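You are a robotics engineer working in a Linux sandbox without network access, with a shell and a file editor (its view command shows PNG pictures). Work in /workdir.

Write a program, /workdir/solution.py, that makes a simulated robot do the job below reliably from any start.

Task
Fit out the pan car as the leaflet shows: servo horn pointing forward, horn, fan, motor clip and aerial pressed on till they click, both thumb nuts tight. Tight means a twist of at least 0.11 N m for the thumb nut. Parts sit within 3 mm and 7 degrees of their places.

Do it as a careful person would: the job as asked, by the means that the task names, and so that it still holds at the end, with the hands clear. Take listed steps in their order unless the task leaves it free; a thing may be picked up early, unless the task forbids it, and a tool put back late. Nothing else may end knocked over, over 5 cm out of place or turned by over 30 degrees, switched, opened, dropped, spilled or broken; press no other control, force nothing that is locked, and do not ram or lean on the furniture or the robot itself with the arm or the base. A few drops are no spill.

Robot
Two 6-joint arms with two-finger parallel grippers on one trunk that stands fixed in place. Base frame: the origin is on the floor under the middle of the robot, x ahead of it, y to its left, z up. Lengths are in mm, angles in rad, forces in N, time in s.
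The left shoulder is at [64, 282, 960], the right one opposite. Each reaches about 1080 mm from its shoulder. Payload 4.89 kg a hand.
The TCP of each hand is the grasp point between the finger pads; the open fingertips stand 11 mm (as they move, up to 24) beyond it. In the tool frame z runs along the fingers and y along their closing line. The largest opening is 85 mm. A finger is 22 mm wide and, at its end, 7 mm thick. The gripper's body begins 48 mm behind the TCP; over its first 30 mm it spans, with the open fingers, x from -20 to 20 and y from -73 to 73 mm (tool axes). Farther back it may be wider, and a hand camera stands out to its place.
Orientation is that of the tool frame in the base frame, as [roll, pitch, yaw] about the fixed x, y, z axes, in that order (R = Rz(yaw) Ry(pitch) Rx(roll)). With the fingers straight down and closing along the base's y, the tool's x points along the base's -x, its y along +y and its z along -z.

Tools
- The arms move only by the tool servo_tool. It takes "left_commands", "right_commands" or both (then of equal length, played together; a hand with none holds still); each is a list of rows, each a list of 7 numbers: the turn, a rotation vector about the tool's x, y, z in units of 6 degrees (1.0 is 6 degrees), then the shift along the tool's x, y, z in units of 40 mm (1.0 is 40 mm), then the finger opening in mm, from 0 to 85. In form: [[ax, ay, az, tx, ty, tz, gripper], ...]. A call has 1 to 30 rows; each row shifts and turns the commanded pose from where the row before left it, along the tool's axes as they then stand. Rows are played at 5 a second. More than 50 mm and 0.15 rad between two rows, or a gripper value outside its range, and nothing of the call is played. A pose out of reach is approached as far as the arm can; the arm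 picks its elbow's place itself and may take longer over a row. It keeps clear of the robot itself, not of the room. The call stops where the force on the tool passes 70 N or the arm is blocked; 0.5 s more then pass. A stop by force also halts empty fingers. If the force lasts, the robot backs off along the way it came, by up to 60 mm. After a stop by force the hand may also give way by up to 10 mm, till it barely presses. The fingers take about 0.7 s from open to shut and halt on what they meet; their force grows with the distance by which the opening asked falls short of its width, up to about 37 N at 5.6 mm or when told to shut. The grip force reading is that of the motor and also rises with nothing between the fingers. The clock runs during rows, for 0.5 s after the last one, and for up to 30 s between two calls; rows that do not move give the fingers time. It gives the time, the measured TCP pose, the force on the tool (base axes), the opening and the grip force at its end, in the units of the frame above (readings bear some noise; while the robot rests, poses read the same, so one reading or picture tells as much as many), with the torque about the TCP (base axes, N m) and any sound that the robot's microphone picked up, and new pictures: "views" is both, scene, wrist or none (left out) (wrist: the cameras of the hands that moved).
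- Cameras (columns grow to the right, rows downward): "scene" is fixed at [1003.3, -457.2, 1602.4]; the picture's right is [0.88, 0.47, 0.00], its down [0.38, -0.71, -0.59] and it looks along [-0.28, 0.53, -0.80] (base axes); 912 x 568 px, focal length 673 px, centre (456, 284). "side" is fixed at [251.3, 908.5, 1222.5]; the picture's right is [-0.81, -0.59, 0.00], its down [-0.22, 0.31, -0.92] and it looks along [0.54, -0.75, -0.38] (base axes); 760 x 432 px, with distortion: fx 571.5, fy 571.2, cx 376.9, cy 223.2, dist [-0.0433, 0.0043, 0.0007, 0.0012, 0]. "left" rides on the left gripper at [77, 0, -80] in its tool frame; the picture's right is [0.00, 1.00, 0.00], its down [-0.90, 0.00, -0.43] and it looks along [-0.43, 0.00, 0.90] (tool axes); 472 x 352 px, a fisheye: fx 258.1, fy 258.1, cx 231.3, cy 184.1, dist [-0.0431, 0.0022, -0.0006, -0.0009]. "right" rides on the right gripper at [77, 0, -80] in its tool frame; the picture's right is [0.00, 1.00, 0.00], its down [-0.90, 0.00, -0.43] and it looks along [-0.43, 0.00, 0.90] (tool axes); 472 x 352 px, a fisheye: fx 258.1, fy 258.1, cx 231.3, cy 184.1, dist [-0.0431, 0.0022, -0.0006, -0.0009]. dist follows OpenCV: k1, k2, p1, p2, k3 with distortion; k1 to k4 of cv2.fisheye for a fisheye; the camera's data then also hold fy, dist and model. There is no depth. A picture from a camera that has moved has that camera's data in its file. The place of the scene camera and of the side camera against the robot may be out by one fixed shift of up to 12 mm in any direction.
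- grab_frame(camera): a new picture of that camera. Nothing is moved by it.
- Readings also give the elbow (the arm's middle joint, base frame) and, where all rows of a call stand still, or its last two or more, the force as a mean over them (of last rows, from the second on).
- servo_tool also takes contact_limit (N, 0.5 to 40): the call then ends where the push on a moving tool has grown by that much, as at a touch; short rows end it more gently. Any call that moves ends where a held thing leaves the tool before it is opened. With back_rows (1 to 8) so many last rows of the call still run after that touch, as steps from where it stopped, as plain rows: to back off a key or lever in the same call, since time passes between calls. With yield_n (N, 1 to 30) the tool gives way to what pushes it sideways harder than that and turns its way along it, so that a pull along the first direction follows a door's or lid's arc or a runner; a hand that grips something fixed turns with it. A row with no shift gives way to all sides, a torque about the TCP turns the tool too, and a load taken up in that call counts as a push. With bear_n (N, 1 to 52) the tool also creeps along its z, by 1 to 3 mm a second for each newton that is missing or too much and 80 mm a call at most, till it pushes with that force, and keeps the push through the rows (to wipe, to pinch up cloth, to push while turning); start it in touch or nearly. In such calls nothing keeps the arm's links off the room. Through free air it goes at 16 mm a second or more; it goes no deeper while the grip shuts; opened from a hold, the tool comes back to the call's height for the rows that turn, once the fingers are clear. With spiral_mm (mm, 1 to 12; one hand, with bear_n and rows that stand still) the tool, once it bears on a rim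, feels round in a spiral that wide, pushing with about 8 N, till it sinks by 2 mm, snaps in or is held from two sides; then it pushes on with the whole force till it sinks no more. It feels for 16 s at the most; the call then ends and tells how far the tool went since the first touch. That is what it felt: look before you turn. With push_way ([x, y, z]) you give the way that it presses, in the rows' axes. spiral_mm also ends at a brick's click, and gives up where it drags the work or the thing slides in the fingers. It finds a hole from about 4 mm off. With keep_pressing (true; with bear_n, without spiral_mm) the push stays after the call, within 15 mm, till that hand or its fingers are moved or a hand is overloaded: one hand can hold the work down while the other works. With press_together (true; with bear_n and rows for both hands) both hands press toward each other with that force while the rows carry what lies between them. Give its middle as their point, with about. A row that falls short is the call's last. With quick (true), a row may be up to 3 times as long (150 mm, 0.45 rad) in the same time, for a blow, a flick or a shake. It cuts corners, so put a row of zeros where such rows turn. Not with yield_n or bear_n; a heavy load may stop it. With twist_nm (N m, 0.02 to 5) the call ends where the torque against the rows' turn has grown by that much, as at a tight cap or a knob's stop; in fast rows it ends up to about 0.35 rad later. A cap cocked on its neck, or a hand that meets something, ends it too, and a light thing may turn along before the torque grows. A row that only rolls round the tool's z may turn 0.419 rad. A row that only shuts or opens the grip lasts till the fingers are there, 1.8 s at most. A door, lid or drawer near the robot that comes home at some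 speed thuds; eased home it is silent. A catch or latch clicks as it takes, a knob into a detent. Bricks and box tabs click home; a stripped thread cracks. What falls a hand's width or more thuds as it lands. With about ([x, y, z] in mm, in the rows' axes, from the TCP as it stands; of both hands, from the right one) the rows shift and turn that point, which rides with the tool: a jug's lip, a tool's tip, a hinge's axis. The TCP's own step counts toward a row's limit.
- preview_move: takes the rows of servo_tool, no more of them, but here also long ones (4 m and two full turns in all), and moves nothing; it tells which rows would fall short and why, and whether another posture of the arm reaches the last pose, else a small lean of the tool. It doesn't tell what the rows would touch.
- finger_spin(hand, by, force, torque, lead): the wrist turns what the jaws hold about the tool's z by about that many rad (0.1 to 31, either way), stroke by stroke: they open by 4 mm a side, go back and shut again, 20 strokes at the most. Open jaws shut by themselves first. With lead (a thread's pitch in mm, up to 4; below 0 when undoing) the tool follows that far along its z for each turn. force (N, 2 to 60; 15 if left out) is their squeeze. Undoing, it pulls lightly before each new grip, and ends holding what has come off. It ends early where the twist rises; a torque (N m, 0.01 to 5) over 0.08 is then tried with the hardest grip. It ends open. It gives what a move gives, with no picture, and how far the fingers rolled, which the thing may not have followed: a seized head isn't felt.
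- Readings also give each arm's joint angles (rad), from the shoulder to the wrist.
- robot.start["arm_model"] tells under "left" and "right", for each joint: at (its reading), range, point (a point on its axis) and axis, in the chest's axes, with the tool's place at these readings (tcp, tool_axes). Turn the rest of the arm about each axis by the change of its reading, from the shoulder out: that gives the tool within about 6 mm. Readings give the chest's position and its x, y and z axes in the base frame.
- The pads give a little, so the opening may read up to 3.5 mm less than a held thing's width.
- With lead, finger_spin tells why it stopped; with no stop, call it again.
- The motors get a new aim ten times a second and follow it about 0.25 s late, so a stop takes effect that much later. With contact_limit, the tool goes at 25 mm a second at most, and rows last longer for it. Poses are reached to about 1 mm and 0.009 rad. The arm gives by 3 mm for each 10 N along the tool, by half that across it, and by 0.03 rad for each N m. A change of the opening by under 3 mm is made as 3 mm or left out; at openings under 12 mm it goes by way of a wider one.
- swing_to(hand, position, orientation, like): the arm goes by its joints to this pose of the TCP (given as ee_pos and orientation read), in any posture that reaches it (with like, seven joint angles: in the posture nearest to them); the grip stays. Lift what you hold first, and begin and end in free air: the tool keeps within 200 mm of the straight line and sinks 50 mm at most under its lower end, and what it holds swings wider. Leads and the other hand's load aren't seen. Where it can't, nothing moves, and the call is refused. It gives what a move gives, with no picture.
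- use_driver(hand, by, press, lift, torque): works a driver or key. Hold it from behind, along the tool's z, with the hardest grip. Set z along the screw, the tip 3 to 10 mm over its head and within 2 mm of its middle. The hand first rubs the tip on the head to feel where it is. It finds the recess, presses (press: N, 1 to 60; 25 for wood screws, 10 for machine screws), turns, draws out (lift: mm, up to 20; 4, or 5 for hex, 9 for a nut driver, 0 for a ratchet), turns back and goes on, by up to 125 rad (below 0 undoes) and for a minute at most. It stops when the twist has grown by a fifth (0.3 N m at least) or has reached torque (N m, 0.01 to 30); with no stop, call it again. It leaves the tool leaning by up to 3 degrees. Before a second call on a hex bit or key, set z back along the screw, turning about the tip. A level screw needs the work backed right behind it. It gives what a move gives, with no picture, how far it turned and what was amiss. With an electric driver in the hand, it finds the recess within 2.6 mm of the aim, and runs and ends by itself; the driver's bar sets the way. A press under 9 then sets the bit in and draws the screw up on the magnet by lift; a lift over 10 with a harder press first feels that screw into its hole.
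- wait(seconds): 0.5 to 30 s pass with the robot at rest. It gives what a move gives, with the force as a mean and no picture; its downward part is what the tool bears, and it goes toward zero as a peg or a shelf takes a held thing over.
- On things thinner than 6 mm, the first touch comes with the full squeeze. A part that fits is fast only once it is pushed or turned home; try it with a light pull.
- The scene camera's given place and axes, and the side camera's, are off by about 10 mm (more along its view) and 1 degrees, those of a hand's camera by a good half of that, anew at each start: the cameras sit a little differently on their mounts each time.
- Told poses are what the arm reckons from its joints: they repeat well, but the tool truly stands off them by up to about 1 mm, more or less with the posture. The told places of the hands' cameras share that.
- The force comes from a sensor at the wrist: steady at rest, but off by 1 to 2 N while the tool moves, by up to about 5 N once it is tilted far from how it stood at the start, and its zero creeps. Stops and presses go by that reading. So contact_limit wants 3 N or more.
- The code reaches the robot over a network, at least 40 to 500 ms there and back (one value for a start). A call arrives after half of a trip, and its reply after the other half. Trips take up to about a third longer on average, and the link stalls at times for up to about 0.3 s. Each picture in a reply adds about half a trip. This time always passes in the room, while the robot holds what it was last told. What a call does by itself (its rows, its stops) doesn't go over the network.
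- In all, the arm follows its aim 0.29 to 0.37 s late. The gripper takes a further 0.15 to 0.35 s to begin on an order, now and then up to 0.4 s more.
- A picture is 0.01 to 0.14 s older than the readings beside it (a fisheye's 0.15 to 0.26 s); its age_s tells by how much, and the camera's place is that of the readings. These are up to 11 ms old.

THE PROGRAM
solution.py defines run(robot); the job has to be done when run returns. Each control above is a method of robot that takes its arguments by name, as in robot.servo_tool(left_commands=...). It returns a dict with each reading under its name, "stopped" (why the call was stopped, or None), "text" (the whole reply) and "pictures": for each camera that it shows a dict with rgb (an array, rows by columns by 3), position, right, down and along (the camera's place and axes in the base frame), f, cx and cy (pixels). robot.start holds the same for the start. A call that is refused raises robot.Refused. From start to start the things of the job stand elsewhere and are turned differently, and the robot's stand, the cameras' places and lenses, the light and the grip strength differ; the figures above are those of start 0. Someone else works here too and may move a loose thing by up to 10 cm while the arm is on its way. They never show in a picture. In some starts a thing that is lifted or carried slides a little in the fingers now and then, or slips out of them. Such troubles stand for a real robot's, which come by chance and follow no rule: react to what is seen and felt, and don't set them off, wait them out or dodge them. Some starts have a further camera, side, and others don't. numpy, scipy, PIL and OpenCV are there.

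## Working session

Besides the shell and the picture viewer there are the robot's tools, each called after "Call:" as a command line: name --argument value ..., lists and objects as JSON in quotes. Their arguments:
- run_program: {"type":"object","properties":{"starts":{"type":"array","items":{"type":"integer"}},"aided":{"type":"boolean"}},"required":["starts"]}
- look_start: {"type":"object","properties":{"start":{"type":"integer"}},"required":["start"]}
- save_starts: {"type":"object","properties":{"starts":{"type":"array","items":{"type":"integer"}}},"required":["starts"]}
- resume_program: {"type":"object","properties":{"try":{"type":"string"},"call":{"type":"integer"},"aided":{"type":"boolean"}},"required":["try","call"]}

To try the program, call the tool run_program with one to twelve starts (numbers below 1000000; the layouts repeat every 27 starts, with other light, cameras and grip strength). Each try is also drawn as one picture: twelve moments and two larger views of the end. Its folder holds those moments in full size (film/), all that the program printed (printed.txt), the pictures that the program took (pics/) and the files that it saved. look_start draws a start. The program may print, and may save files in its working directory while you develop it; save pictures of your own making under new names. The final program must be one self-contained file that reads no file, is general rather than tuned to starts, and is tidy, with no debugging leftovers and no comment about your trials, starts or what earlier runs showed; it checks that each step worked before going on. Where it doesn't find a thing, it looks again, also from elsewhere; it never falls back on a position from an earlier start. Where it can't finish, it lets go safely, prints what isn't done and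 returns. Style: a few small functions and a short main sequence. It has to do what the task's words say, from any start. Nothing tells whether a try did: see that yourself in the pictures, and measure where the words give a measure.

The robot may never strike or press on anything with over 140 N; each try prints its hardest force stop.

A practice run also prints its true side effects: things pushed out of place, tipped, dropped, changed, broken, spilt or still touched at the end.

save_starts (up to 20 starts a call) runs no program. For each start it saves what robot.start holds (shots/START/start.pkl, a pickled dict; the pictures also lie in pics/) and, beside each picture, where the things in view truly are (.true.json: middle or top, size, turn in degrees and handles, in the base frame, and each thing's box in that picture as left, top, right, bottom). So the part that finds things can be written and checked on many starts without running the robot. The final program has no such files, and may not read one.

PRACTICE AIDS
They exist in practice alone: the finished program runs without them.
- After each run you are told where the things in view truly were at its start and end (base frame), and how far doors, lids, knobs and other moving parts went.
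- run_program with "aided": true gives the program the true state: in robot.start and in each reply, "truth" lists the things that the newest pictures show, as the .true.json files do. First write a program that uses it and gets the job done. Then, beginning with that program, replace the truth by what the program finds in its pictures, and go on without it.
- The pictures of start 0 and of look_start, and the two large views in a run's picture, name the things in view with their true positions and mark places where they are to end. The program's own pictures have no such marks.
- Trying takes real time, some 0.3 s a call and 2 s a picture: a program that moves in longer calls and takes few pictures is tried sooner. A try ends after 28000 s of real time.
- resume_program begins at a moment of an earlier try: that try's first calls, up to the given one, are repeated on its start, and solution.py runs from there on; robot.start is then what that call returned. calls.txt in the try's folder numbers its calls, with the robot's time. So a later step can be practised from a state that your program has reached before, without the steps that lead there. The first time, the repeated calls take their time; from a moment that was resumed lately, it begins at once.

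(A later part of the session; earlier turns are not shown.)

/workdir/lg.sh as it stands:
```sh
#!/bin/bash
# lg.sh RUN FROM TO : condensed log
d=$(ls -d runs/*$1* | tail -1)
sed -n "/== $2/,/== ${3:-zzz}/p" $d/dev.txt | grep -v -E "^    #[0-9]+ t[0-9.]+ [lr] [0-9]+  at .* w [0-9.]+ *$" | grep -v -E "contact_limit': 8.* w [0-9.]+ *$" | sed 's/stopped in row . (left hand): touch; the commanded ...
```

```bash
cd /workdir; cat src/c_view.py src/d_find.py src/e_hand.py
```

```text
# ---------------------------------------------------------------- measuring in pictures

def stress_hue(change):
    """Weighs a change of colour a little more than a change of brightness."""
    return 1.3 * change - 0.4 * change.mean(-1, keepdims=True)


class View:
    """A hand camera's picture, with the camera's pose and the posed shapes that stand in its way."""

    def __init__(self, picture, eye, blockers=()):
        self.picture, self.rgb = picture, picture['rgb']
        self.focal, self.centre = np.array([picture['f'], picture['fy']]), np.array([picture['cx'], picture['cy']])
        self.bend = np.r_[picture['dist'][::-1], 1]
        self.eye, self.blockers = eye, list(blockers)
        self.smooth = cv2.GaussianBlur(self.rgb.astype(np.float32), (0, 0), 0.7)
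        dx, dy = (stress_hue(cv2.Sobel(self.smooth, -1, *order, scale=1 / 8)) for order in ((1, 0), (0, 1)))
        tensor = np.dstack([(dx * dx).sum(-1), (dx * dy).sum(-1), (dy * dy).sum(-1)])
        self.tensor = cv2.GaussianBlur(tensor / (4 + 0.06 * self.smooth.mean(-1, keepdims=True)) ** 2, (0, 0), 0.8)

    def project(self, points):
        local = apply(inverse(self.eye), points)
        r = np.hypot(local[..., 0], local[..., 1]) + 1e-9
        angle = np.arctan2(r, local[..., 2])
        return self.centre + self.focal * local[..., :2] * (angle * np.polyval(self.bend, angle ** 2) / r)[..., None]

    def inside(self, pixels, border=5):
        size = np.array(self.rgb.shape[1::-1])
        return (((pixels > border) & (pixels < size - 1 - border)).all(-1)
                & (np.linalg.norm(pixels - self.centre, axis=-1) < 0.52 * size[0] - border))

    def sees(self, points, others=()):
        seen = self.inside(self.project(points))
        for shape, T in self.blockers + list(others):
            back = inverse(T)
            seen[seen] = ~shape.hides(apply(back, self.eye[:3, 3]), apply(back, points[seen]), margin=0.6)
        return seen


def sample(image, pixels):
    return cv2.remap(image, pixels.astype(np.float32), None, cv2.INTER_LINEAR)


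class Edges:
    """The edge points of a posed shape that show in a view."""

    def __init__(self, view, shape, T, others=()):
        index = shape.outline_from(apply(inverse(T), view.eye[:3, 3]))
        index = index[view.sees(apply(T, shape.points[index]), others)]
        if len(index) < 8:
            raise Trouble('too little of it shows')
        self.view, self.points = view, shape.points[index]
        self.pixels = self.at(T)
        self.along = unit(view.project(apply(T, self.points + 0.1 * shape.tangents[index])) - self.pixels)
        self.across = self.along[:, ::-1] * (1, -1)

    def at(self, T):
        return self.view.project(apply(T, self.points))

    def strength(self, pixels):
        """The mean contrast across the edges, for each set of places in the picture."""
        u, v = self.across.T
        square = (sample(self.view.tensor, pixels) * np.c_[u * u, 2 * u * v, v * v].astype(np.float32)).sum(-1)
        return (square / (1 + square)).mean(-1)

    def peaks(self, reach):
        """For each point the offset in pixels of the strong edge near it, and that edge's weight."""
        steps = np.arange(-reach - 0.5, reach + 1, 0.5)
        lines = self.pixels[:, None] + steps[:, None] * self.across[:, None]
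        colours = sum(sample(self.view.smooth, lines + k * self.along[:, None]) for k in (-1.5, 0, 1.5)) / 3
        change = np.linalg.norm(stress_hue(colours[:, 2:] - colours[:, :-2]), axis=-1)
        c, steps = change / (4 + 0.06 * colours.mean((1, 2)))[:, None], steps[2:-2]
        crest = (c[:, 1:-1] >= c[:, :-2]) & (c[:, 1:-1] > c[:, 2:])
        best = (crest * np.minimum(c[:, 1:-1], 3) * np.exp(-(steps / reach) ** 2)).argmax(1)
        before, at, after = (c[np.arange(len(c)), best + k] for k in range(3))
        fine = np.clip(0.25 * (after - before) / np.maximum(2 * at - before - after, 1e-6), -0.25, 0.25)
        return steps[best] + fine, crest.any(1) * at ** 2 / (1 + at ** 2)


def fit(shape, T, view, spread, axes=np.eye(3), others=()):
    """Lays the shape's edges on the picture's; returns the pose and the share of its edges that were met.

    spread tells how far T may be off: along the given axes, then about them.
    """
    pivot, spread = frame(apply(T, shape.middle), axes), np.array(spread, float)

    def posed(x):
        return pivot @ shift(*(x * spread)[:3]) @ turn(*(x * spread)[3:]) @ inverse(pivot) @ T

    def linearise(x):
        edges = Edges(view, shape, posed(x), others)
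        return edges, np.stack([(edges.at(posed(x + 0.01 * d)) - edges.pixels) / 0.01 for d in np.eye(6)])

    x = np.zeros(6)
    for scale in (1.3, 0.4):
        edges, motion = linearise(x)
        steps = scale * np.r_[np.zeros((1, 6)), np.random.default_rng(0).normal(size=(1500, 6))]
        merit = edges.strength(edges.pixels + np.tensordot(steps, motion, 1))
        x = x + steps[np.argmax(merit - 0.001 * ((x + steps) ** 2).sum(1))]
    for reach in (3, 2, 2, 1.5):
        edges, motion = linearise(x)
        slopes, (offsets, weights), step = (motion * edges.across).sum(-1), edges.peaks(reach), np.zeros(6)
        for _ in range(6):
            trust = weights / (1 + (4 * (offsets - step @ slopes) / reach) ** 2)
            step = np.linalg.solve((slopes * trust) @ slopes.T + np.eye(6), (slopes * trust) @ offsets - x)
        x = x + step
    return posed(x), trust.mean()

# ---------------------------------------------------------------- finding things

def tones(rgb):
    """Brightness and two hues, on a scale where exposure and colour cast are mere offsets."""
    mix = np.array([[0.25, 0.25, 0.25], [0.9, -0.9, 0], [0.45, 0.45, -0.9]], np.float32)
    return np.log(np.asarray(rgb, np.float32) + 25) @ mix.T


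PAINTS = {name: tones(rgb) for name, rgb in dict(
    table=(120, 120, 120), grey=(150, 145, 135), white=(205, 202, 202), black=(52, 51, 51), carbon=(82, 78, 74),
    hole=(10, 10, 10),
    red=(190, 55, 52), purple=(108, 62, 138), blue=(12, 68, 108), yellow=(215, 185, 70), brass=(220, 190, 120),
    orange=(210, 112, 58), green=(75, 168, 92), pink=(195, 78, 132), wood=(205, 165, 115), cream=(175, 168, 138)).items()}


def paint(shape, T, eye, project, size):
    """Draws a posed shape as seen from the eye: its tones against the table's, and where it covers."""
    image, cover = np.zeros((*size, 3), np.float32), np.zeros(size, np.uint8)
    faces_eye = (eye - T[:3, 3]) @ T[:3, 2] > shape.high[2]

    def order(solid):
        corners = apply(T, solid[0]).reshape(-1, 3)
        return round(corners[:, 2].max(), 1), not np.ptp(solid[0][..., 2]), -np.linalg.norm(corners.mean(0) - eye)

    for rings, colour in sorted(shape.solids, key=order):
        pixels, flat = np.int32(np.round(16 * project(apply(T, rings)))), (rings[0] == rings[1]).all()
        if faces_eye or not flat:
            outline = [pixels[0] if flat else cv2.convexHull(pixels.reshape(-1, 2))]
            cv2.fillPoly(image, outline, (PAINTS[colour] - PAINTS['table']).tolist(), shift=4)
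            cv2.fillPoly(cover, outline, 1, shift=4)
    return image, cover


def disc(radius):
    return cv2.getStructuringElement(cv2.MORPH_ELLIPSE, (2 * radius + 1,) * 2)


@lru_cache(32)
def open_field(view):
    """The pixels of a view that lie in the picture's circle and off the hand."""
    size = view.rgb.shape[:2]
    field = view.inside(np.dstack(np.meshgrid(np.arange(size[1]), np.arange(size[0]))), 2)
    for shape, T in view.blockers:
        field &= cv2.dilate(paint(shape, T, view.eye[:3, 3], view.project, size)[1], disc(5)) == 0
    return field.astype(np.float32)


def agreement(view, shape, T):
    """How well the colours in a view suit the shape lying on the table at T."""
    image, cover = paint(shape, T, view.eye[:3, 3], view.project, view.rgb.shape[:2])
    window = cv2.dilate(cover, disc(5)) * open_field(view) > 0
    if not cover[window].any():
        return 0
    drawn, seen = (pixels - pixels.mean(0) for pixels in (cv2.blur(image, (2, 2))[window], tones(view.smooth[window])))
    return (drawn * seen).sum() / np.sqrt((drawn ** 2).sum() * ((seen ** 2).sum() + 0.1 * (drawn ** 2).sum()))


def settle(view, shape, T, others=()):
    """The pose of a shape that lies on the table close to T, with a score for how well it suits the view."""
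    swing, results = min(6, 300 / np.linalg.norm(shape.high - shape.middle)), [(0, T)]
    for play in (2.5, 0.8):
        with suppress(Trouble):
            pose, _ = fit(shape, T, view, (play, play, 0.01, 0.01, 0.01, swing), others=others)
            pose, met = fit(shape, pose, view, (0.8, 0.8, 0.01, 0.01, 0.01, swing / 3), others=others)
            results.append((np.sqrt(met * max(agreement(view, shape, pose), 0) * view.sees(apply(pose, shape.points)).mean()), pose))
    return max(results, key=first)


class Chart:
    """Views of a stretch of the table, laid over each other as seen from straight above."""

    def __init__(self, views, low, high, cell):
        self.views, self.low, self.cell = views, np.array(low, float), cell
        self.places = np.dstack(np.meshgrid(*(np.arange(a, b, cell) for a, b in zip(low, high))))
        self.fields, self.layers = [open_field(view) for view in views], {}
        ray = views[0].eye[:3, 3] - (*self.places.mean((0, 1)), TABLE + 10)
        self.slant = ray / ray[2] if len(views) == 1 else np.array([0, 0, 1.0])

    def points(self, height):
        return np.insert(self.places.astype(np.float32), 2, TABLE + height, axis=2)

    def layer(self, height):
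        """The mean tones at a height; the steeper and nearer a view, the more it counts."""
        if height not in self.layers:
            points, total, weight = self.points(height), 0, 1e-12
            for view, field in zip(self.views, self.fields):
                pixels, rays, shades = view.project(points), view.eye[:3, 3] - points, tones(view.smooth)
                share = sample(cv2.blur(cv2.erode(field, disc(4)), (9, 9)), pixels) * unit(rays)[..., 2] ** 16
                total = total + share[..., None] * sample(shades - np.median(shades[field > 0], axis=0), pixels)
                weight = weight + share
            self.layers[height] = np.float32(total / weight[..., None])
        return self.layers[height]

    def best_view(self, shape, T):
        corners = apply(T, shape.corners)
        return max(self.views, key=lambda view: view.sees(corners).mean() / np.linalg.norm(view.eye[:3, 3] - corners.mean(0)))

    def cells(self, points):
        return (points[..., :2] - self.low) / self.cell

    def footprints(self, things, margin):
        cover = np.zeros(self.places.shape[:2], np.uint8)
        for shape, T in things:
            cover |= paint(shape, T, T[:3, 3] + (0, 0, 1e4), self.cells, cover.shape)[1]
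        return cv2.dilate(cover, disc(round(margin / self.cell))) > 0

    def likeness(self, shape, T):
        """How well the shape, lying as T has it at the origin, matches each place."""
        corners = apply(T, shape.corners)
        height = 22 if 22 < corners[:, 2].max() < 50 else 10

        def flatten(points):
            return (points[..., :2] - (points[..., 2:] - height) * self.slant[:2]) / self.cell

        half = int(abs(flatten(corners)).max() * 1.1) + 6
        size = 2 * half + 1
        image, cover = paint(shape, T, 1e4 * self.slant, lambda points: 4 * (flatten(points) + half) + 1.5, (4 * size,) * 2)
        window = np.float32(cv2.dilate(cv2.resize(cover, (size, size)), disc(4 + half // 12)))
        image = cv2.resize(cv2.GaussianBlur(image, (0, 0), 3.6), (size, size))
        image = (image - image[window > 0].mean(0)) * window[..., None]
        layer, energy = self.layer(height), (image ** 2).sum()
        product = sum(cv2.filter2D(layer[..., k], -1, image[..., k]) for k in range(3))
        sums = cv2.filter2D(np.dstack([layer, (layer ** 2).sum(-1)]), -1, window)
        variance = np.maximum(sums[..., 3] - (sums[..., :3] ** 2).sum(-1) / window.sum(), 0)
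        return product / np.sqrt(energy * (variance + 0.1 * energy))

    def search(self, shape, poses, allowed=1):
        """The few likeliest, clearly different poses of a shape, with their scores."""
        scores, found = np.array([self.likeness(shape, T) * allowed for T in poses]), []
        for _ in range(5):
            index, *at = np.unravel_index(scores.argmax(), scores.shape)
            place = self.places[tuple(at)]
            found += [(scores.max(), shift(*place, TABLE) @ poses[index])]
            alike = np.array([gap(T, poses[index])[1] < 50 for T in poses])
            scores[alike[:, None, None] & (np.linalg.norm(self.places - place, axis=-1) < 25)] = 0
        return [(score, T) for score, T in found if score >= 0.75 * found[0][0]]

    def bright_edge(self, length, yaws):
        """The pose of the likeliest straight edge with plain table before it and something brighter behind."""
        rise = np.gradient(self.layer(0)[..., 0], axis=1)
        edge = np.tanh(30 * rise) - np.roll(cv2.blur(np.tanh(30 * abs(rise)), (9, 1)), 7, axis=1)
        half, scores = int(length / 2 / self.cell), []
        for yaw in yaws:
            ends = np.int32(np.round(apply(shift(half, half) @ turn(z=yaw), [(0, -half, 0), (0, half, 0)])[:, :2]))
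            line = cv2.line(np.zeros((2 * half + 1,) * 2, np.float32), *map(tuple, ends.tolist()), 1)
            scores.append(cv2.filter2D(edge, -1, line, borderType=cv2.BORDER_CONSTANT) * (self.places[..., 0] > 950))
        best, *at = np.unravel_index(np.argmax(scores), np.shape(scores))
        return shift(*self.places[tuple(at)], TABLE) @ turn(z=yaws[best])

# ---------------------------------------------------------------- the hands

DOWN = turn(y=180)
STRETCH = 814


def raised(T, height):
    return shift(z=height) @ T


def tilt(T):
    """How far the fingers are from pointing straight down."""
    return np.degrees(np.arccos(np.clip(-T[..., 2, 2], -1, 1)))


@lru_cache(None)
def gripper_shape(opening):
    return Shape(gripper(opening) + [prism(oblong(19, 25), -90, -48)], 0)


class Hand:
    """One arm. Rows build on the commanded pose, so that pose is tracked here."""

    def __init__(self, robot, side):
        self.robot, self.side, self.reply = robot, side, robot.start
        self.sign = 1 if side == 'left' else -1
        self.base = np.add(robot.start['chest position'], robot.start['arm_model'][side]['point'][0])
        self.pose, self.opening, self.load, self.hold = self.measured(), 85.0, None, None
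        camera = robot.start['pictures'][side]
        axes = Rotation.from_matrix(np.c_[camera['right'], camera['down'], camera['along']]).as_matrix()
        self.mount = inverse(self.pose) @ frame(camera['position'], axes)

    def reading(self, name):
        return np.array(self.reply[f'{self.side}_{name}'], float)

    def measured(self):
        return frame(self.reading('ee_pos'), Rotation.from_euler('xyz', self.reading('orientation')).as_matrix())

    def posture(self, T):
        """For tool poses: the span of the two long links, the last joint's angle and the arm's bearing."""
        wrist = T[..., :3, 3] - 242 * T[..., :3, 2] - self.base
        bearing = (np.arctan2(wrist[..., 1], wrist[..., 0])
                   + self.sign * np.arcsin(134 / np.maximum(np.linalg.norm(wrist[..., :2], axis=-1), 135)))
        side = np.stack([-np.sin(bearing), np.cos(bearing), 0 * bearing], axis=-1)
        link = unit(np.cross(T[..., :3, 2], side))
        roll = np.arctan2(-(T[..., :3, 1] * link).sum(-1), -(T[..., :3, 0] * link).sum(-1))
        return np.linalg.norm(wrist - 100 * link + self.sign * 134 * side, axis=-1), np.degrees(roll), np.degrees(bearing)

    def reaches(self, T):
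        span, roll, _ = self.posture(T)
        return (span < STRETCH) & (abs(roll) < 168)

    def drawn_in(self, T):
        """The pose, moved towards the arm's foot as far as is needed to reach it."""
        inward = shift(*unit(self.base[:2] - T[:2, 3]))
        while self.posture(T)[0] > STRETCH + 1:
            T = inward @ T
        return T

    def way(self, start, goal):
        """Poses a row apart, easing in and out, and turning the way that the last joint allows."""
        def coordinates(T):
            lean = unit(np.cross((0, 0, -1), T[:3, 2])) * tilt(T)
            _, roll, bearing = self.posture(T)
            yaw = heading(turn(*-lean) @ T @ DOWN)
            return np.r_[T[:3, 3], lean, yaw + 360 * round((roll + bearing - yaw) / 360)]

        a, b = coordinates(start), coordinates(goal)
        length = max(np.linalg.norm((b - a)[:3]) / 42, (np.linalg.norm((b - a)[3:6]) + abs(b - a)[6]) / 8)
        pace = np.r_[0.35, np.ones(int(np.ceil(length - 0.7))), 0.35] if length > 0.15 else np.ones(1)
        steps = a + np.cumsum(pace)[:, None] / pace.sum() * (b - a)
        return [self.drawn_in(shift(*c[:3]) @ turn(*c[3:6]) @ turn(z=c[6]) @ DOWN) for c in steps]

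    def play(self, poses, look=False, **options):
        """Plays poses as rows; returns why the robot stopped short, if it did."""
        while poses:
            batch, poses, rows = poses[:30], poses[30:], []
            for T in batch:
                step, self.pose = inverse(self.pose) @ T, T
                rows.append(np.r_[spin_of(step) / 6, step[:3, 3] / 40, self.opening].tolist())
            views = 'wrist' if look and not poses else 'none'
            self.reply = self.robot.servo_tool(**{f'{self.side}_commands': rows}, views=views, **options)
            DEV.called(self, rows, options)  #D
            if self.reply['stopped'] or 'bear_n' in options:
                self.pose = raised(self.pose, (self.measured() - self.pose)[2, 3])
            distance, angle = gap(self.pose, self.measured())
            if distance > 2.5 or angle > 1.5:
                self.pose = self.measured()
            if self.reply['stopped']:
                return self.reply['stopped']
        return None

    def move(self, *goals, rest=0, look=False, **options):
        poses = [self.pose]
        for goal in goals:
            poses += self.way(poses[-1], goal) if max(gap(poses[-1], goal)) > 0.01 else []
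        return self.play(poses[1:] + poses[-1:] * max(rest, 2 * look), look, **options)

    def set_opening(self, opening):
        self.opening = float(np.clip(opening, 0, 85))
        self.play([self.pose] * 3)

    def view(self):
        """What the camera sees from where the hand rests."""
        if self.side not in self.reply.get('pictures', {}):
            self.move(look=True)
        error = inverse(self.pose) @ self.measured()
        self.pose = self.pose @ shift(*0.4 * error[:3, 3]) @ turn(*0.25 * spin_of(error))
        fingers = gripper_shape(round(float(self.reading('gripper_width'))))
        return View(self.reply['pictures'][self.side], self.pose @ self.mount, [(fingers, self.pose)])

    def calibrate(self, views):
        """Finds how the camera truly sits, from the open fingers, which stand still in all its pictures."""
        still = dict(views[0].picture, rgb=np.percentile([view.rgb for view in views], 60, axis=0))
        view, fingers, best = View(still, self.mount), Shape(gripper(85), 1), (0, None)
        for offset in itertools.product((-5, 5), repeat=3):
            T = shift(*offset)
            for spread in ((3, 3, 3, 0.2, 0.2, 0.2), (1, 1, 1, 0.5, 0.5, 0.5)):
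                T, met = fit(fingers, T, view, spread)
            best = max(best, (met, T), key=first)
        if best[0] < 0.35:
            raise Trouble(f'the {self.side} camera does not show its fingers')
        self.mount = inverse(best[1]) @ self.mount
        for view in views:
            view.eye = view.blockers[0][1] @ self.mount
```

```bash
cd /workdir; cat src/f_bench.py src/g_plan.py src/h_work.py src/z_dev.py m1.py m2.py
```

```text
# ---------------------------------------------------------------- what is known of the table

class Bench:
    """The car, its parts and the things that only stand in the way."""

    def __init__(self):
        self.chassis, self.car, self.parts, self.bystanders = Shape(chassis(), 2), None, parts_list(), []
        self.edge = 620

    def seat(self, part):
        return self.car @ shift(*part.seat)

    def things(self, but=None):
        """Shape and pose of everything whose place is known."""
        parts = [(part.shape, self.seat(part) if part.fitted else part.pose) for part in self.parts if part is not but]
        return [(shape, T) for shape, T in self.bystanders + [(self.chassis, self.car)] + parts if T is not None]

    def find_car(self, chart):
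        _, T = chart.search(self.chassis, [turn(z=yaw) for yaw in range(0, 360, 8)])[0]
        score, self.car = settle(chart.best_view(self.chassis, T), self.chassis, T)
        DEV.log(' car', score, DEV.rv(self.car))  #D

    def find_bystanders(self, chart):
        self.bystanders = [(Shape(leaflet(), 0), chart.bright_edge(420, range(-30, 31)))]
        for shape, yaws in ((Shape(shell(), 0), range(0, 180, 4)), (Shape(wooden_rest(), 0), range(0, 90, 15))):
            score, T = chart.search(shape, [turn(z=yaw) for yaw in yaws])[0]
            self.bystanders += [(shape, T)] * int(score > 0.4)

    def find_part(self, chart, part):
        """Looks for a part where it was, and wherever no other thing is known to lie; returns the best score."""
        others = self.things(but=part)
        free = ~chart.footprints(others, 2) & (chart.places[..., 0] > self.edge - 15)
        places = [(0, T) for _, T in chart.search(part.shape, part.rests(12), free)]
        places += [] if part.pose is None else [(0.12, part.pose)]
        found = [(favour, *settle(chart.best_view(part.shape, T), part.shape, T, others)) for favour, T in places]
        _, score, part.pose = max(found, key=lambda result: result[0] + result[1])
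        DEV.log(' find', part.name, np.array([f[1] for f in found]), DEV.rv(part.pose))  #D
        return score

# ---------------------------------------------------------------- choosing grasps and ways

HOVER = 45


class Relief:
    """The heights of things over the table, for telling where a hand has room."""
    CORNER = np.array([400, -700], np.float32)

    def __init__(self, things):
        self.heights = np.zeros((1800, 1100), np.uint8)
        solids = [apply(T, rings).reshape(-1, 3) - (*self.CORNER, TABLE) for shape, T in things for rings, _ in shape.solids]
        for corners in sorted(solids, key=lambda corners: corners[:, 2].max()):
            outline = cv2.convexHull(np.int32(16 * corners[:, :2]))
            cv2.fillConvexPoly(self.heights, outline, min(round(corners[:, 2].max()), 255), shift=4)
        self.grown = {margin: cv2.dilate(self.heights, disc(margin)) for margin in (1, 9)}

    def room(self, poses, points, margin):
        """For each pose, how far the lowest of its points stays above whatever is within margin of it."""
        x, y, z = np.moveaxis(np.float32(poses[:, :3, :3]) @ points.T + np.float32(poses[:, :3, 3:]), 1, 0)
        rows, columns = np.int32(y - self.CORNER[1] + 0.5), np.int32(x - self.CORNER[0] + 0.5)
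        return (z - self.grown[margin].take(rows * self.heights.shape[1] + columns, mode='clip')).min(1) - TABLE

    def free_spots(self, low, high, radius):
        """The roomiest place near the robot in each strip of a stretch of the table."""
        free = cv2.distanceTransform(np.uint8(self.heights == 0), cv2.DIST_L2, 5)
        (left, bottom), (right, top) = np.int32(np.subtract([low, high], self.CORNER))
        for row in range(bottom, top - 100, 100):
            strip = np.minimum(free[row:row + 100, left:right], radius + 70) - np.arange(right - left) / 20
            y, x = np.unravel_index(strip.argmax(), strip.shape)
            if free[row + y, left + x] > radius + 8:
                yield self.CORNER + (left + x, row + y)


def effort(hand, part, T, relief, hover=HOVER, slack=10, fuss=1.0):
    """For each grasp: how hard it is to hold the part so at T (infinite if it can't be done), and as which twin."""
    twins, widths = part.twins(T), np.array([grasp.width for grasp in part.grasps])
    poses = twins[:, None] @ np.array([grasp.pose for grasp in part.grasps])
    costs = fuss * (tilt(poses) / 50) ** 2 + abs(hand.posture(poses)[1]) / 1000
    able = (tilt(poses) < 62) & hand.reaches(poses) & hand.reaches(raised(poses, hover))
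    for width in set(widths):
        for points, margin, least in zip(hand_points(width, width + slack), (1, 9), (1.2, 4)):
            tried = able & (widths == width)
            able[tried] = relief.room(poses[tried], points, margin) > least
    costs[~able] = np.inf
    return costs.min(0), twins[costs.argmin(0)]


def plan(hands, bench, part):
    """The next carry: its hand, its grasp and the part's poses at both ends.

    The left hand seats every part; one that it can't take well from where it lies goes by way of the table.
    """
    relief, holds = Relief(bench.things(but=part)), np.array([grasp.cost for grasp in part.grasps])
    takes, sources = map(np.array, zip(*(effort(hand, part, part.pose, relief) for hand in hands)))
    to_go, goals = np.full(takes.shape, np.inf), np.zeros(sources.shape)
    to_go[0], goals[0] = effort(hands[0], part, raised(bench.seat(part), part.proud), relief, part.entry + 12, 4, part.fuss)
    if (takes + holds + to_go).min() > 1 + (holds + to_go).min():
        radius = np.linalg.norm(apply(part.rests(30)[0], part.shape.corners)[:, :2], axis=1).max()
        stops = [shift(*spot, TABLE) @ rest for spot in relief.free_spots((bench.edge + 20, -250), (860, 560), radius) for rest in part.rests(30)]
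        efforts = [[effort(hand, part, T, relief, HOVER + 15, 14) for hand in hands] for T in stops]
        for _, T, both in ((_, T, both) for _ in range(3) for T, both in zip(stops, efforts)):
            there, twins = map(np.array, zip(*both))
            through = there + 1 + np.linalg.norm((T - part.pose)[:3, 3]) / 3000 + (there + holds + to_go).min()
            goals[through < to_go] = twins[through < to_go]
            to_go = np.minimum(to_go, through)
    total = takes + holds + to_go
    if total.min() == np.inf:
        raise Trouble('no grasp reaches it')
    side, index = np.unravel_index(total.argmin(), total.shape)
    DEV.log('  plan', part.name, total.min(), hands[side].side, 'tilts', tilt(sources[side, index] @ part.grasps[index].pose), tilt(goals[side, index] @ part.grasps[index].pose), 'grasp', part.grasps[index].pose[:3, 3], 'to', goals[side, index][:3, 3])  #D
    return hands[side], part.grasps[index], sources[side, index], goals[side, index]


def route(hand, bench, goal):
    """Poses that take the hand and its load to the goal, rising as far as is needed to pass over things."""
    relief, (fingers, bulk) = Relief(bench.things(but=hand.load)), hand_points(round(min(hand.opening, 80)), 85)
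    load = apply(hand.hold, hand.load.shape.points[::4]) if hand.load else fingers[:0]
    points, ends = np.float32(np.r_[fingers[::3], bulk, load]), (hand.pose, goal)
    for level in np.arange(min(T[2, 3] for T in ends), 1150, 15):
        start, end = (hand.drawn_in(raised(T, max(level - T[2, 3], 0))) for T in ends)
        steps = np.array([start] + hand.way(start, end))
        if relief.room(np.r_[steps, (steps[1:] + steps[:-1]) / 2], points, 9).min() > 12:
            break
    return start, end, goal

# ---------------------------------------------------------------- the work

def travel(hand, bench, goal):
    """Goes to the goal over whatever is in between, and returns the view from there."""
    if hand.move(*route(hand, bench, goal), look=True):
        raise Trouble('the hand was stopped on its way')
    return hand.view()


def park(hand):
    home = shift(560, 520 * hand.sign, 1000) @ DOWN
    if gap(hand.pose, home)[0] > 5:
        hand.move(hand.drawn_in(raised(hand.pose, max(920 - hand.pose[2, 3], 0))), home)


def survey(hands, bench):
    """Looks over the whole table with both hand cameras and finds the car and the loose parts."""
    views = []
    for hand, lanes in zip(hands[::-1], ((-260, -60), (120, 320, 520, 700))):
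        park(hands[hand.sign > 0])
        seen = []
        for T in ([shift(760, y, 950) @ turn(y=5) for y in lanes] + [shift(930, y, 930) @ turn(y=-15) for y in lanes[::-1]]):
            hand.move(T @ DOWN, look=True)
            seen.append(hand.view())
        hand.calibrate(seen)
        views += seen
        [DEV.keep('survey', v) for v in seen]  #D
    coarse, fine = Chart(views, (590, -420), (1240, 860), 4), Chart(views, (590, -420), (1200, 800), 2)
    bench.find_bystanders(coarse)
    bench.find_car(coarse)
    for part in sorted(bench.parts, key=lambda part: (part.name == 'foam bumper', -np.ptp(part.shape.corners))):
        if not part.fitted:
            bench.find_part(fine, part)
    bench.edge = min(apply(part.pose, part.shape.middle)[0] for part in bench.parts)


def measure_hold(hand, view, spread):
    """Measures how the part sits in the fingers; returns the share of its edges that show there."""
    T, met = fit(hand.load.shape, hand.pose @ hand.hold, view, spread, hand.pose[:3, :3])
    DEV.log('  hold', met, DEV.rv(inverse(hand.pose) @ T)[:3] - hand.hold[:3, 3], spin_of(inverse(hand.pose) @ T @ inverse(hand.hold)))  #D
    DEV.show('hold', view, [(hand.load.shape, T)], apply(T, hand.load.shape.middle), 12 + np.ptp(hand.load.shape.corners) / 2)  #D
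    hand.hold = inverse(hand.pose) @ T
    return met


def pick(hand, bench, part, grasp, T):
    hand.opening = 85
    view = travel(hand, bench, raised(T @ grasp.pose, HOVER))
    middle = apply(T, part.shape.middle)[:2]
    score = bench.find_part(Chart([view], middle - 90, middle + 90, 1.2), part)
    part.pose = min(part.twins(part.pose), key=lambda twin: gap(twin, T)[1])
    DEV.log('  seen', score, DEV.rv(inverse(T) @ part.pose))  #D
    DEV.show('seen', view, [(part.shape, part.pose)], apply(T, part.shape.middle), 12 + np.ptp(part.shape.corners) / 2)  #D
    if score < 0.15 or gap(part.pose, T)[0] > 12:
        raise Trouble('it is not where it was')
    part.pose = part.pose if part.symmetry < 24 else frame(part.pose[:3, 3], T[:3, :3])
    goal = part.pose @ grasp.pose
    hand.opening = min(grasp.width + 10, 85)
    hand.move(raised(goal, HOVER - 5), rest=3)
    if hand.move(raised(goal, 20)) or hand.move(goal, contact_limit=8):
        raise Trouble('the fingers met something')
    hand.set_opening(0)
    hand.load, hand.hold = part, inverse(hand.pose) @ part.pose
    hand.move(raised(hand.pose, HOVER), look=True)
    measure_hold(hand, hand.view(), (1, 0.7, 0.15, 0.3, 0.3, 3))


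def release(hand, width, rise):
    hand.set_opening(max(width + 4, 12))
    hand.load = None
    hand.move(raised(hand.pose, rise))


def set_down(hand, bench, grasp, T):
    part = hand.load
    travel(hand, bench, raised(T @ inverse(hand.hold), HOVER))
    measure_hold(hand, hand.view(), (1, 0.1, 0.15, 0.2, 0.3, 0.3))
    goal = T @ inverse(hand.hold)
    hand.move(raised(goal, 10))
    hand.move(raised(goal, -2), contact_limit=4)
    part.pose = frame((*(hand.pose @ hand.hold)[:2, 3], T[2, 3]), T[:3, :3])
    release(hand, grasp.width + 9, HOVER)


def measure_car(bench, view, spread):
    others = [(part.shape, bench.seat(part)) for part in bench.parts if part.fitted]
    T, met = fit(bench.chassis, bench.car, view, spread, others=others)
    DEV.log('  car', met, DEV.rv(inverse(bench.car) @ T))  #D
    bench.car = T
    return met


def line_up(hand, bench, twin, height):
    """Brings the held part over its seat, measuring both there."""
    part = hand.load
    view = travel(hand, bench, raised(bench.car @ twin @ inverse(hand.hold), height))
    measure_hold(hand, view, (1, 0.1, 0.15, 0.2, 0.3, 0.3))
    view.blockers.append((part.shape, hand.pose @ hand.hold))
    measure_car(bench, view, (2, 2, 0.5, 0.1, 0.1, 0.7))
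    DEV.show('car', view, [(bench.chassis, bench.car)] + [(p.shape, bench.seat(p)) for p in bench.parts if p.fitted], (bench.car @ twin)[:3, 3], 60)  #D
    return bench.car @ twin @ inverse(hand.hold)


def seat(hand, bench, grasp, T):
    part = hand.load
    twin = inverse(bench.car) @ raised(T, -part.proud)
    goal = line_up(hand, bench, twin, part.entry + 12)
    hand.move(raised(goal, part.entry + 4), rest=1)
    hand.move(raised(goal, -6), contact_limit=5)
    DEV.log('  seated', DEV.rv(inverse(goal @ hand.hold) @ hand.pose @ hand.hold))  #D
    if part.fastening == 'press' and not part.proud:
        for force in (15, 30, 45):
            hand.play([hand.pose] * 8, bear_n=force)
            DEV.log('  pressed', DEV.rv(inverse(goal @ hand.hold) @ hand.pose @ hand.hold))  #D
            if 'snap' in hand.reply['text']:
                break
    if part.fastening == 'screw':
        for _ in range(4):
            hand.reply = hand.robot.finger_spin(hand=hand.side, by=18, force=20, torque=0.15, lead=0.8)
            DEV.called(hand, [], {})  #D
            hand.pose = hand.measured()
            if hand.reply['stopped']:
                break
    release(hand, grasp.width, 10)
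    if part.proud:
        top = raised(bench.car @ twin, part.shape.high[2] + fingertip(0))
        goal = min((top @ turn(z=yaw) @ DOWN for yaw in (90, 270)), key=lambda T: abs(hand.posture(T)[1]))
        hand.move(raised(hand.pose, 35))
        hand.opening = 85
        view = travel(hand, bench, raised(goal, 30))
        T, met = fit(part.shape, bench.car @ twin, view, (1.5, 1.5, 1.5, 3, 3, 3), others=bench.things(but=part))
        DEV.log('  loose', part.name, met, DEV.rv(inverse(bench.car @ twin) @ T))  #D
        DEV.show('loose', view, [(part.shape, T)] + bench.things(but=part)[3:], apply(T, part.shape.middle), 15 + np.ptp(part.shape.corners) / 2)  #D
        hand.set_opening(0)
        hand.move(raised(goal, 8))
        hand.move(raised(goal, -4), contact_limit=5)
        DEV.log('  touch', DEV.rv(inverse(goal) @ hand.pose))  #D
        for force in (15, 30, 45):
            hand.play([hand.pose] * 8, bear_n=force)
            if 'snap' in hand.reply['text']:
                break
        hand.move(raised(goal, 10))
    hand.opening = 85
    hand.move(raised(hand.pose, 35), look=True)
    view = hand.view()
    measure_car(bench, view, (1, 1, 0.5, 0.1, 0.1, 0.5))
    T, met = fit(part.shape, bench.car @ twin, view, (1.5, 1.5, 1.5, 3, 3, 3), others=bench.things(but=part))
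    DEV.log('  CHECK', part.name, met, DEV.rv(inverse(bench.car @ twin) @ T))  #D
    DEV.show('check', view, [(part.shape, T)] + bench.things(but=part)[3:], apply(T, part.shape.middle), 15 + np.ptp(part.shape.corners) / 2)  #D
    part.fitted = True


def fit_part(hands, bench, part):
    for _ in range(4):
        hand, grasp, source, goal = plan(hands, bench, part)
        park(hands[hand.sign > 0])
        pick(hand, bench, part, grasp, source)
        if gap(goal, bench.seat(part))[0] < 15:
            return seat(hand, bench, grasp, goal)
        set_down(hand, bench, grasp, goal)

class Dev:
    def __init__(s):
        s.f=None;s.views=[];s.ims=[];s.n=0;s.calls=0;s.truth=None
    def log(s,*a):
        if s.f is None:s.f=open('dev.txt','w')
        np.set_printoptions(suppress=True,linewidth=250,precision=2)
        print(*[round(float(v),2) if isinstance(v,(float,np.floating)) else v for v in a],file=s.f,flush=True)
    def rv(s,T):return np.r_[T[:3,3],np.degrees(Rotation.from_matrix(T[:3,:3]).as_rotvec())]
    def called(s,h,rows,o):
        r=h.reply;s.calls+=1
        extra=[l for l in r['text'].split('\n') if l.strip() and not l.startswith(('t:','left_','right_','chest','left joints allow','right joints allow','truth'))]
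        s.log(f'    #{s.calls} t{r["t"]}',h.side[0],len(rows),o or '','at',h.measured()[:3,3].round(1),'err',(h.measured()[:3,3]-h.pose[:3,3]).round(1),'F',h.reading('force').round(1),'w',h.reading('gripper_width'),'STOP' if r['stopped'] else '',' | '.join(extra).replace('the force on the tool changed by as much as was asked','touch')[:600])
    def keep(s,tag,v,**k):
        s.views.append(dict(tag=tag,picture=v.picture,eye=v.eye,pose=v.blockers[0][1],**k))
    def show(s,tag,v,items,c,half,n=300):
        s.keep(tag,v,poses=[T for _,T in items])
        c=np.asarray(c,float);d=c-v.eye[:3,3];L=np.linalg.norm(d);d/=L
        r=unit(v.eye[:3,0]-d*(d@v.eye[:3,0]));dn=np.cross(d,r);a=np.linspace(-half,half,n)
        qq=v.project(c+a[None,:,None]*r+a[:,None,None]*dn).astype(np.float32)
        im=cv2.remap(v.rgb[:,:,::-1],qq,None,cv2.INTER_CUBIC);im=(np.clip(im/230.,0,1)**0.7*255).astype(np.uint8)
        for k,(sh,T) in enumerate(items):
            try:e=Edges(v,sh,T,[o for j,o in enumerate(items) if j!=k])
            except Trouble:continue
            D=apply(T,e.points)-v.eye[:3,3];D=D[D@d>1];D=D*(L/(D@d))[:,None]
            for x,y in zip(D@r,D@dn):
                if max(abs(x),abs(y))<half:cv2.circle(im,(int(round((x+half)/2/half*(n-1)*16)),int(round((y+half)/2/half*(n-1)*16))),10,[(0,255,0),(0,255,255)][min(k,1)],-1,cv2.LINE_AA,4)
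        cv2.putText(im,f'{s.n} #{s.calls} {tag}',(3,13),0,0.45,(255,255,0),1,cv2.LINE_AA)
        cv2.imwrite(f'o{s.n:03d}.png',im);s.n+=1
    def state(s,hands,bench):
        import pickle
        pickle.dump(dict(car=bench.car,edge=bench.edge,by=[T for _,T in bench.bystanders],parts=[(p.pose,p.fitted) for p in bench.parts],hands=[(h.pose,h.mount,h.opening,h.base) for h in hands]),open(f'state{s.calls:03d}.pkl','wb'))
    def restore(s,hands,bench,f):
        import pickle
        d=pickle.load(open(f,'rb'));bench.car=d['car'];bench.edge=d.get('edge',648)
        bench.bystanders=[(Shape(m(),0),T) for m,T in zip((leaflet,shell,wooden_rest),d['by'])]
        for p,(T,ft) in zip(bench.parts,d['parts']):p.pose,p.fitted=T,ft
        for h,v in zip(hands,d['hands']):h.pose,h.mount,h.opening,h.base=v
    def dump(s):
        import pickle;pickle.dump(s.views,open('views.pkl','wb'))
DEV=Dev()

def run(robot):
    import traceback
    hands, bench = [Hand(robot, 'left'), Hand(robot, 'right')], Bench()
    try:
        survey(hands, bench)
        for part in bench.parts:
            DEV.log('==', part.name); DEV.state(hands, bench)
            fit_part(hands, bench, part)
        park(hands[0])
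    except Exception:
        print(traceback.format_exc()[-600:]); DEV.log(traceback.format_exc())
    DEV.dump()

def run(robot):
    import traceback, pickle, types
    fake = types.SimpleNamespace(start=pickle.load(open('/workdir/shots/0/start.pkl', 'rb')))
    hands, bench = [Hand(fake, 'left'), Hand(fake, 'right')], Bench()
    f, last = open('/workdir/resume.txt').read().split()
    DEV.restore(hands, bench, '/workdir/' + f); DEV.calls = int(f[-7:-4])
    for h in hands:
        h.robot, h.reply = robot, robot.start
    try:
        for part in bench.parts[:int(last)]:
            if not part.fitted:
                DEV.log('==', part.name); DEV.state(hands, bench)
                fit_part(hands, bench, part)
        park(hands[0])
    except Exception:
        print(traceback.format_exc()[-300:]); DEV.log(traceback.format_exc())
    DEV.dump()
```

```bash
cd /workdir; cat t12.py lib.py surv.py; grep -h STOP runs/01[0-5]*/dev.txt | sed 's/.*STOP//' | sed 's/[0-9.]\+/N/g' | sort | uniq -c | sort -rn | cut -c1-420; W=200 ./lg.sh 013 "motor clip" battery | tail -22
```

```text
from surv import *
DEV.log=lambda *a:None
for st in map(int,sys.argv[1:]):
    rb=R0(st);H=[Hand(rb,'left'),Hand(rb,'right')];B=Bench();t=time.time();out=[]
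    for n,T in truth(st):
        if n=='car':B.car=T
        else:[p for p in B.parts if p.name.endswith(n) and p.pose is None][0].pose=T
    for p in B.parts:
        if p.pose is None:out.append(p.name+' unseen');p.fitted=True;continue
        s=[]
        for k in range(4):
            try:h,g,a,b=plan(H,B,p)
            except Trouble:s.append('FAIL(%d,%d,%d)'%(*p.pose[:2,3],heading(p.pose)));break
            s.append('%s%d>%d'%(h.side[0],round(tilt(a@g.pose)),round(tilt(b@g.pose))));p.pose=b
            if gap(b,B.seat(p))[0]<1:break
        p.fitted=True
        if s not in(['l0>0'],['r0>0','l0>0']):out.append(p.name.split()[-1]+' '+','.join(s))
    print(st,'%.0fs'%(time.time()-t),' | '.join(out),flush=True)
import glob,pickle,json,time,sys
exec(compile(''.join(open(f).read() for f in sorted(glob.glob('/workdir/src/[a-z]_*.py'))),'src','exec'))
np.set_printoptions(suppress=True,linewidth=200,precision=2)
def overlay(v,items,c,half,n=360,gam=0.7):
    c=np.asarray(c,float);d=c-v.eye[:3,3];L=np.linalg.norm(d);d/=L
    r=unit(v.eye[:3,0]-d*(d@v.eye[:3,0]));dn=np.cross(d,r);a=np.linspace(-half,half,n)
    qq=v.project(c+a[None,:,None]*r+a[:,None,None]*dn).astype(np.float32)
    im=cv2.remap(v.rgb[:,:,::-1],qq,None,cv2.INTER_CUBIC);im=(np.clip(im/230.,0,1)**gam*255).astype(np.uint8)
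    for k,(sh,T) in enumerate(items):
        try:e=Edges(v,sh,T,[o for j,o in enumerate(items) if j!=k])
        except Trouble:continue
        D=apply(T,e.points)-v.eye[:3,3];D=D[D@d>1];D=D*(L/(D@d))[:,None]
        for x,y in zip(D@r,D@dn):
            if max(abs(x),abs(y))<half:cv2.circle(im,(int(round((x+half)/2/half*(n-1)*16)),int(round((y+half)/2/half*(n-1)*16))),12,[(0,255,0),(0,255,255),(255,0,255)][k%3],-1,cv2.LINE_AA,4)
    return im
def sheet(ims,cols,name='v/a.png'):
    ims=list(ims)
    while len(ims)%cols:ims.append(ims[0]*0)
    cv2.imwrite(name,np.vstack([np.hstack(ims[i:i+cols]) for i in range(0,len(ims),cols)]))
from lib import *
STARTS=[1,3,8,13,14,18,23,24,26]
class R0:
    def __init__(s,st):s.start=pickle.load(open(f'/workdir/shots/{st%27}/start.pkl','rb'))
def views(st):
    rb=R0(st);H={k:Hand(rb,k) for k in('left','right')};out=[]
    for d in pickle.load(open(f'/workdir/runs/008_start{st}/views.pkl','rb')):
        c=d['picture'];told=frame(c['position'],Rotation.from_matrix(np.c_[c['right'],c['down'],c['along']]).as_matrix())
        pose=told@inverse(H[d['tag']].mount);out.append(View(c,pose@d['mount'],[(gripper_shape(85),pose)]))
    return out
NAMES={'lap transponder':'transponder','steering servo':'servo','servo horn':'horn','speed controller':'speed controller','radio receiver':'receiver','cooling fan':'fan','brushless motor':'motor','motor clip':'motor clip','short race battery':'battery','battery strap':'strap','thumb nut':'nut','foam bumper':'foam bumper','bumper brace':'brace','aerial mast':'aerial','pan car chassis':'car'}
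def pose_of(t):
    n=NAMES[t['name']];T=shift(t['centre'][0],t['centre'][1],t['foot_top_z'][0])@turn(z=t['yaw'])
    return n,T@{'horn':turn(z=180)@shift(-8.5),'motor':turn(z=180)@shift(0,6.6),'motor clip':shift(0,12.5,6.8)@turn(x=90),'foam bumper':turn(z=180)@shift(1),'car':turn(z=180),'servo':turn(z=180)}.get(n,np.eye(4))
def truth(st):
    th={}
    for f in sorted(glob.glob(f'/workdir/shots/{st%27}/pics/*.true.json')):
        for t in json.load(open(f))['things']:th[t['name'],tuple(t['centre'])]=t
    return [pose_of(t) for t in th.values()]
def kept(run,tag=None):
    d=sorted(glob.glob(f'/workdir/runs/*{run}*'))[-1];out=[]
    for k in pickle.load(open(d+'/views.pkl','rb')):
        if tag in(None,k['tag']):
            v=View(k['picture'],k['eye'],[(gripper_shape(k.get('width',85)),k['pose'])]);v.k=k;out.append(v)
    return out
     27  stopped in row N (left hand): touch; the commanded pose now lies on the row's line, as far along as the tool got
      4  stopped in row N (right hand): touch; the commanded pose now lies on the row's line, as far along as the tool got
      2  fingers rolled: N | strokes: N | stopped: the twist at the wrist rose to the torque asked for
      2  fingers rolled: N | strokes: N | stopped: the grip shut on nothing
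 plan motor clip 3.6 left tilts 0.0 0.0 grasp [ -0. -17.68 2. ] to [615.45 149. 746.8 ]
 find motor clip [0.89] [0.66] [700.89 -89.81 746.8 75.99 57.61 57.61]
 seen 0.66 [-0.13 0. 0.03 0. 0.76 0. ]
 hold 0.49 [-0.1 0.11 0.07] [ 0.06 -0.12 0.86]
 hold 0.45 [-0.05 -0.03 0.08] [ 0.03 -0.12 -0.05]
 #124 t332.1 l 2 {'contact_limit': 4} at [617.2 148.8 764.8] err [-0.2 -0.1 2.2] F [ 0.4 -0.4 1. ] w 46.5 STOP 
 plan motor clip 2.29 left tilts 60.0 29.78 grasp [ -0. -15.53 16.91] to [822.96 21.31 772.83]
 find motor clip [0.57 0.46] [0.47 0.35] [615.55 149.17 746.8 69.1 69.57 69.57]
 seen 0.47 [-0.17 -0. 0.1 -0. -0.39 0. ]
 hold 0.49 [-0.46 -0.03 -0.01] [ 0.01 -0.08 -0. ]
 hold 0.38 [-0.27 0.01 -0.03] [0.01 0.06 0.02]
 car 0.27 [-0.1 -0.37 0.43 0.06 -0.01 -0.21]
 #135 t357.2 l 2 {'contact_limit': 5} at [807.2 21.9 786.7] err [ 0.3 -0.3 9.4] F [-0.3 1. 3.2] w 46.5 STOP 
 seated [-0.01 -0.02 3.35 -0. -0. -0. ]
 loose motor clip 0.52 [ 0.35 0.14 0.73 0.18 -1.04 3.44]
 #142 t369.2 l 2 {'contact_limit': 5} at [823.3 21. 816.9] err [ 0.3 -0.3 4.8] F [-0.2 -0.2 1.5] w 0.0 STOP 
 touch [ 0. 0. -0.81 0. -0. -0. ]
 #143 t371.7 l 8 {'bear_n': 15} at [823.6 20.8 816.5] err [ 0.6 -0.5 -0.4] F [-4. 1.8 16.7] w 0.0 
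 #144 t374.1 l 8 {'bear_n': 30} at [823.1 21.3 815.3] err [ 0.1 0. -1.2] F [-7.9 4. 28.9] w 0.0 heard: snap
 car 0.32 [-0.56 0.03 -0.38 -0.04 0.04 0.16]
 CHECK motor clip 0.55 [-0.15 0.17 0.14 0.65 -0.71 3.57]
== battery
```

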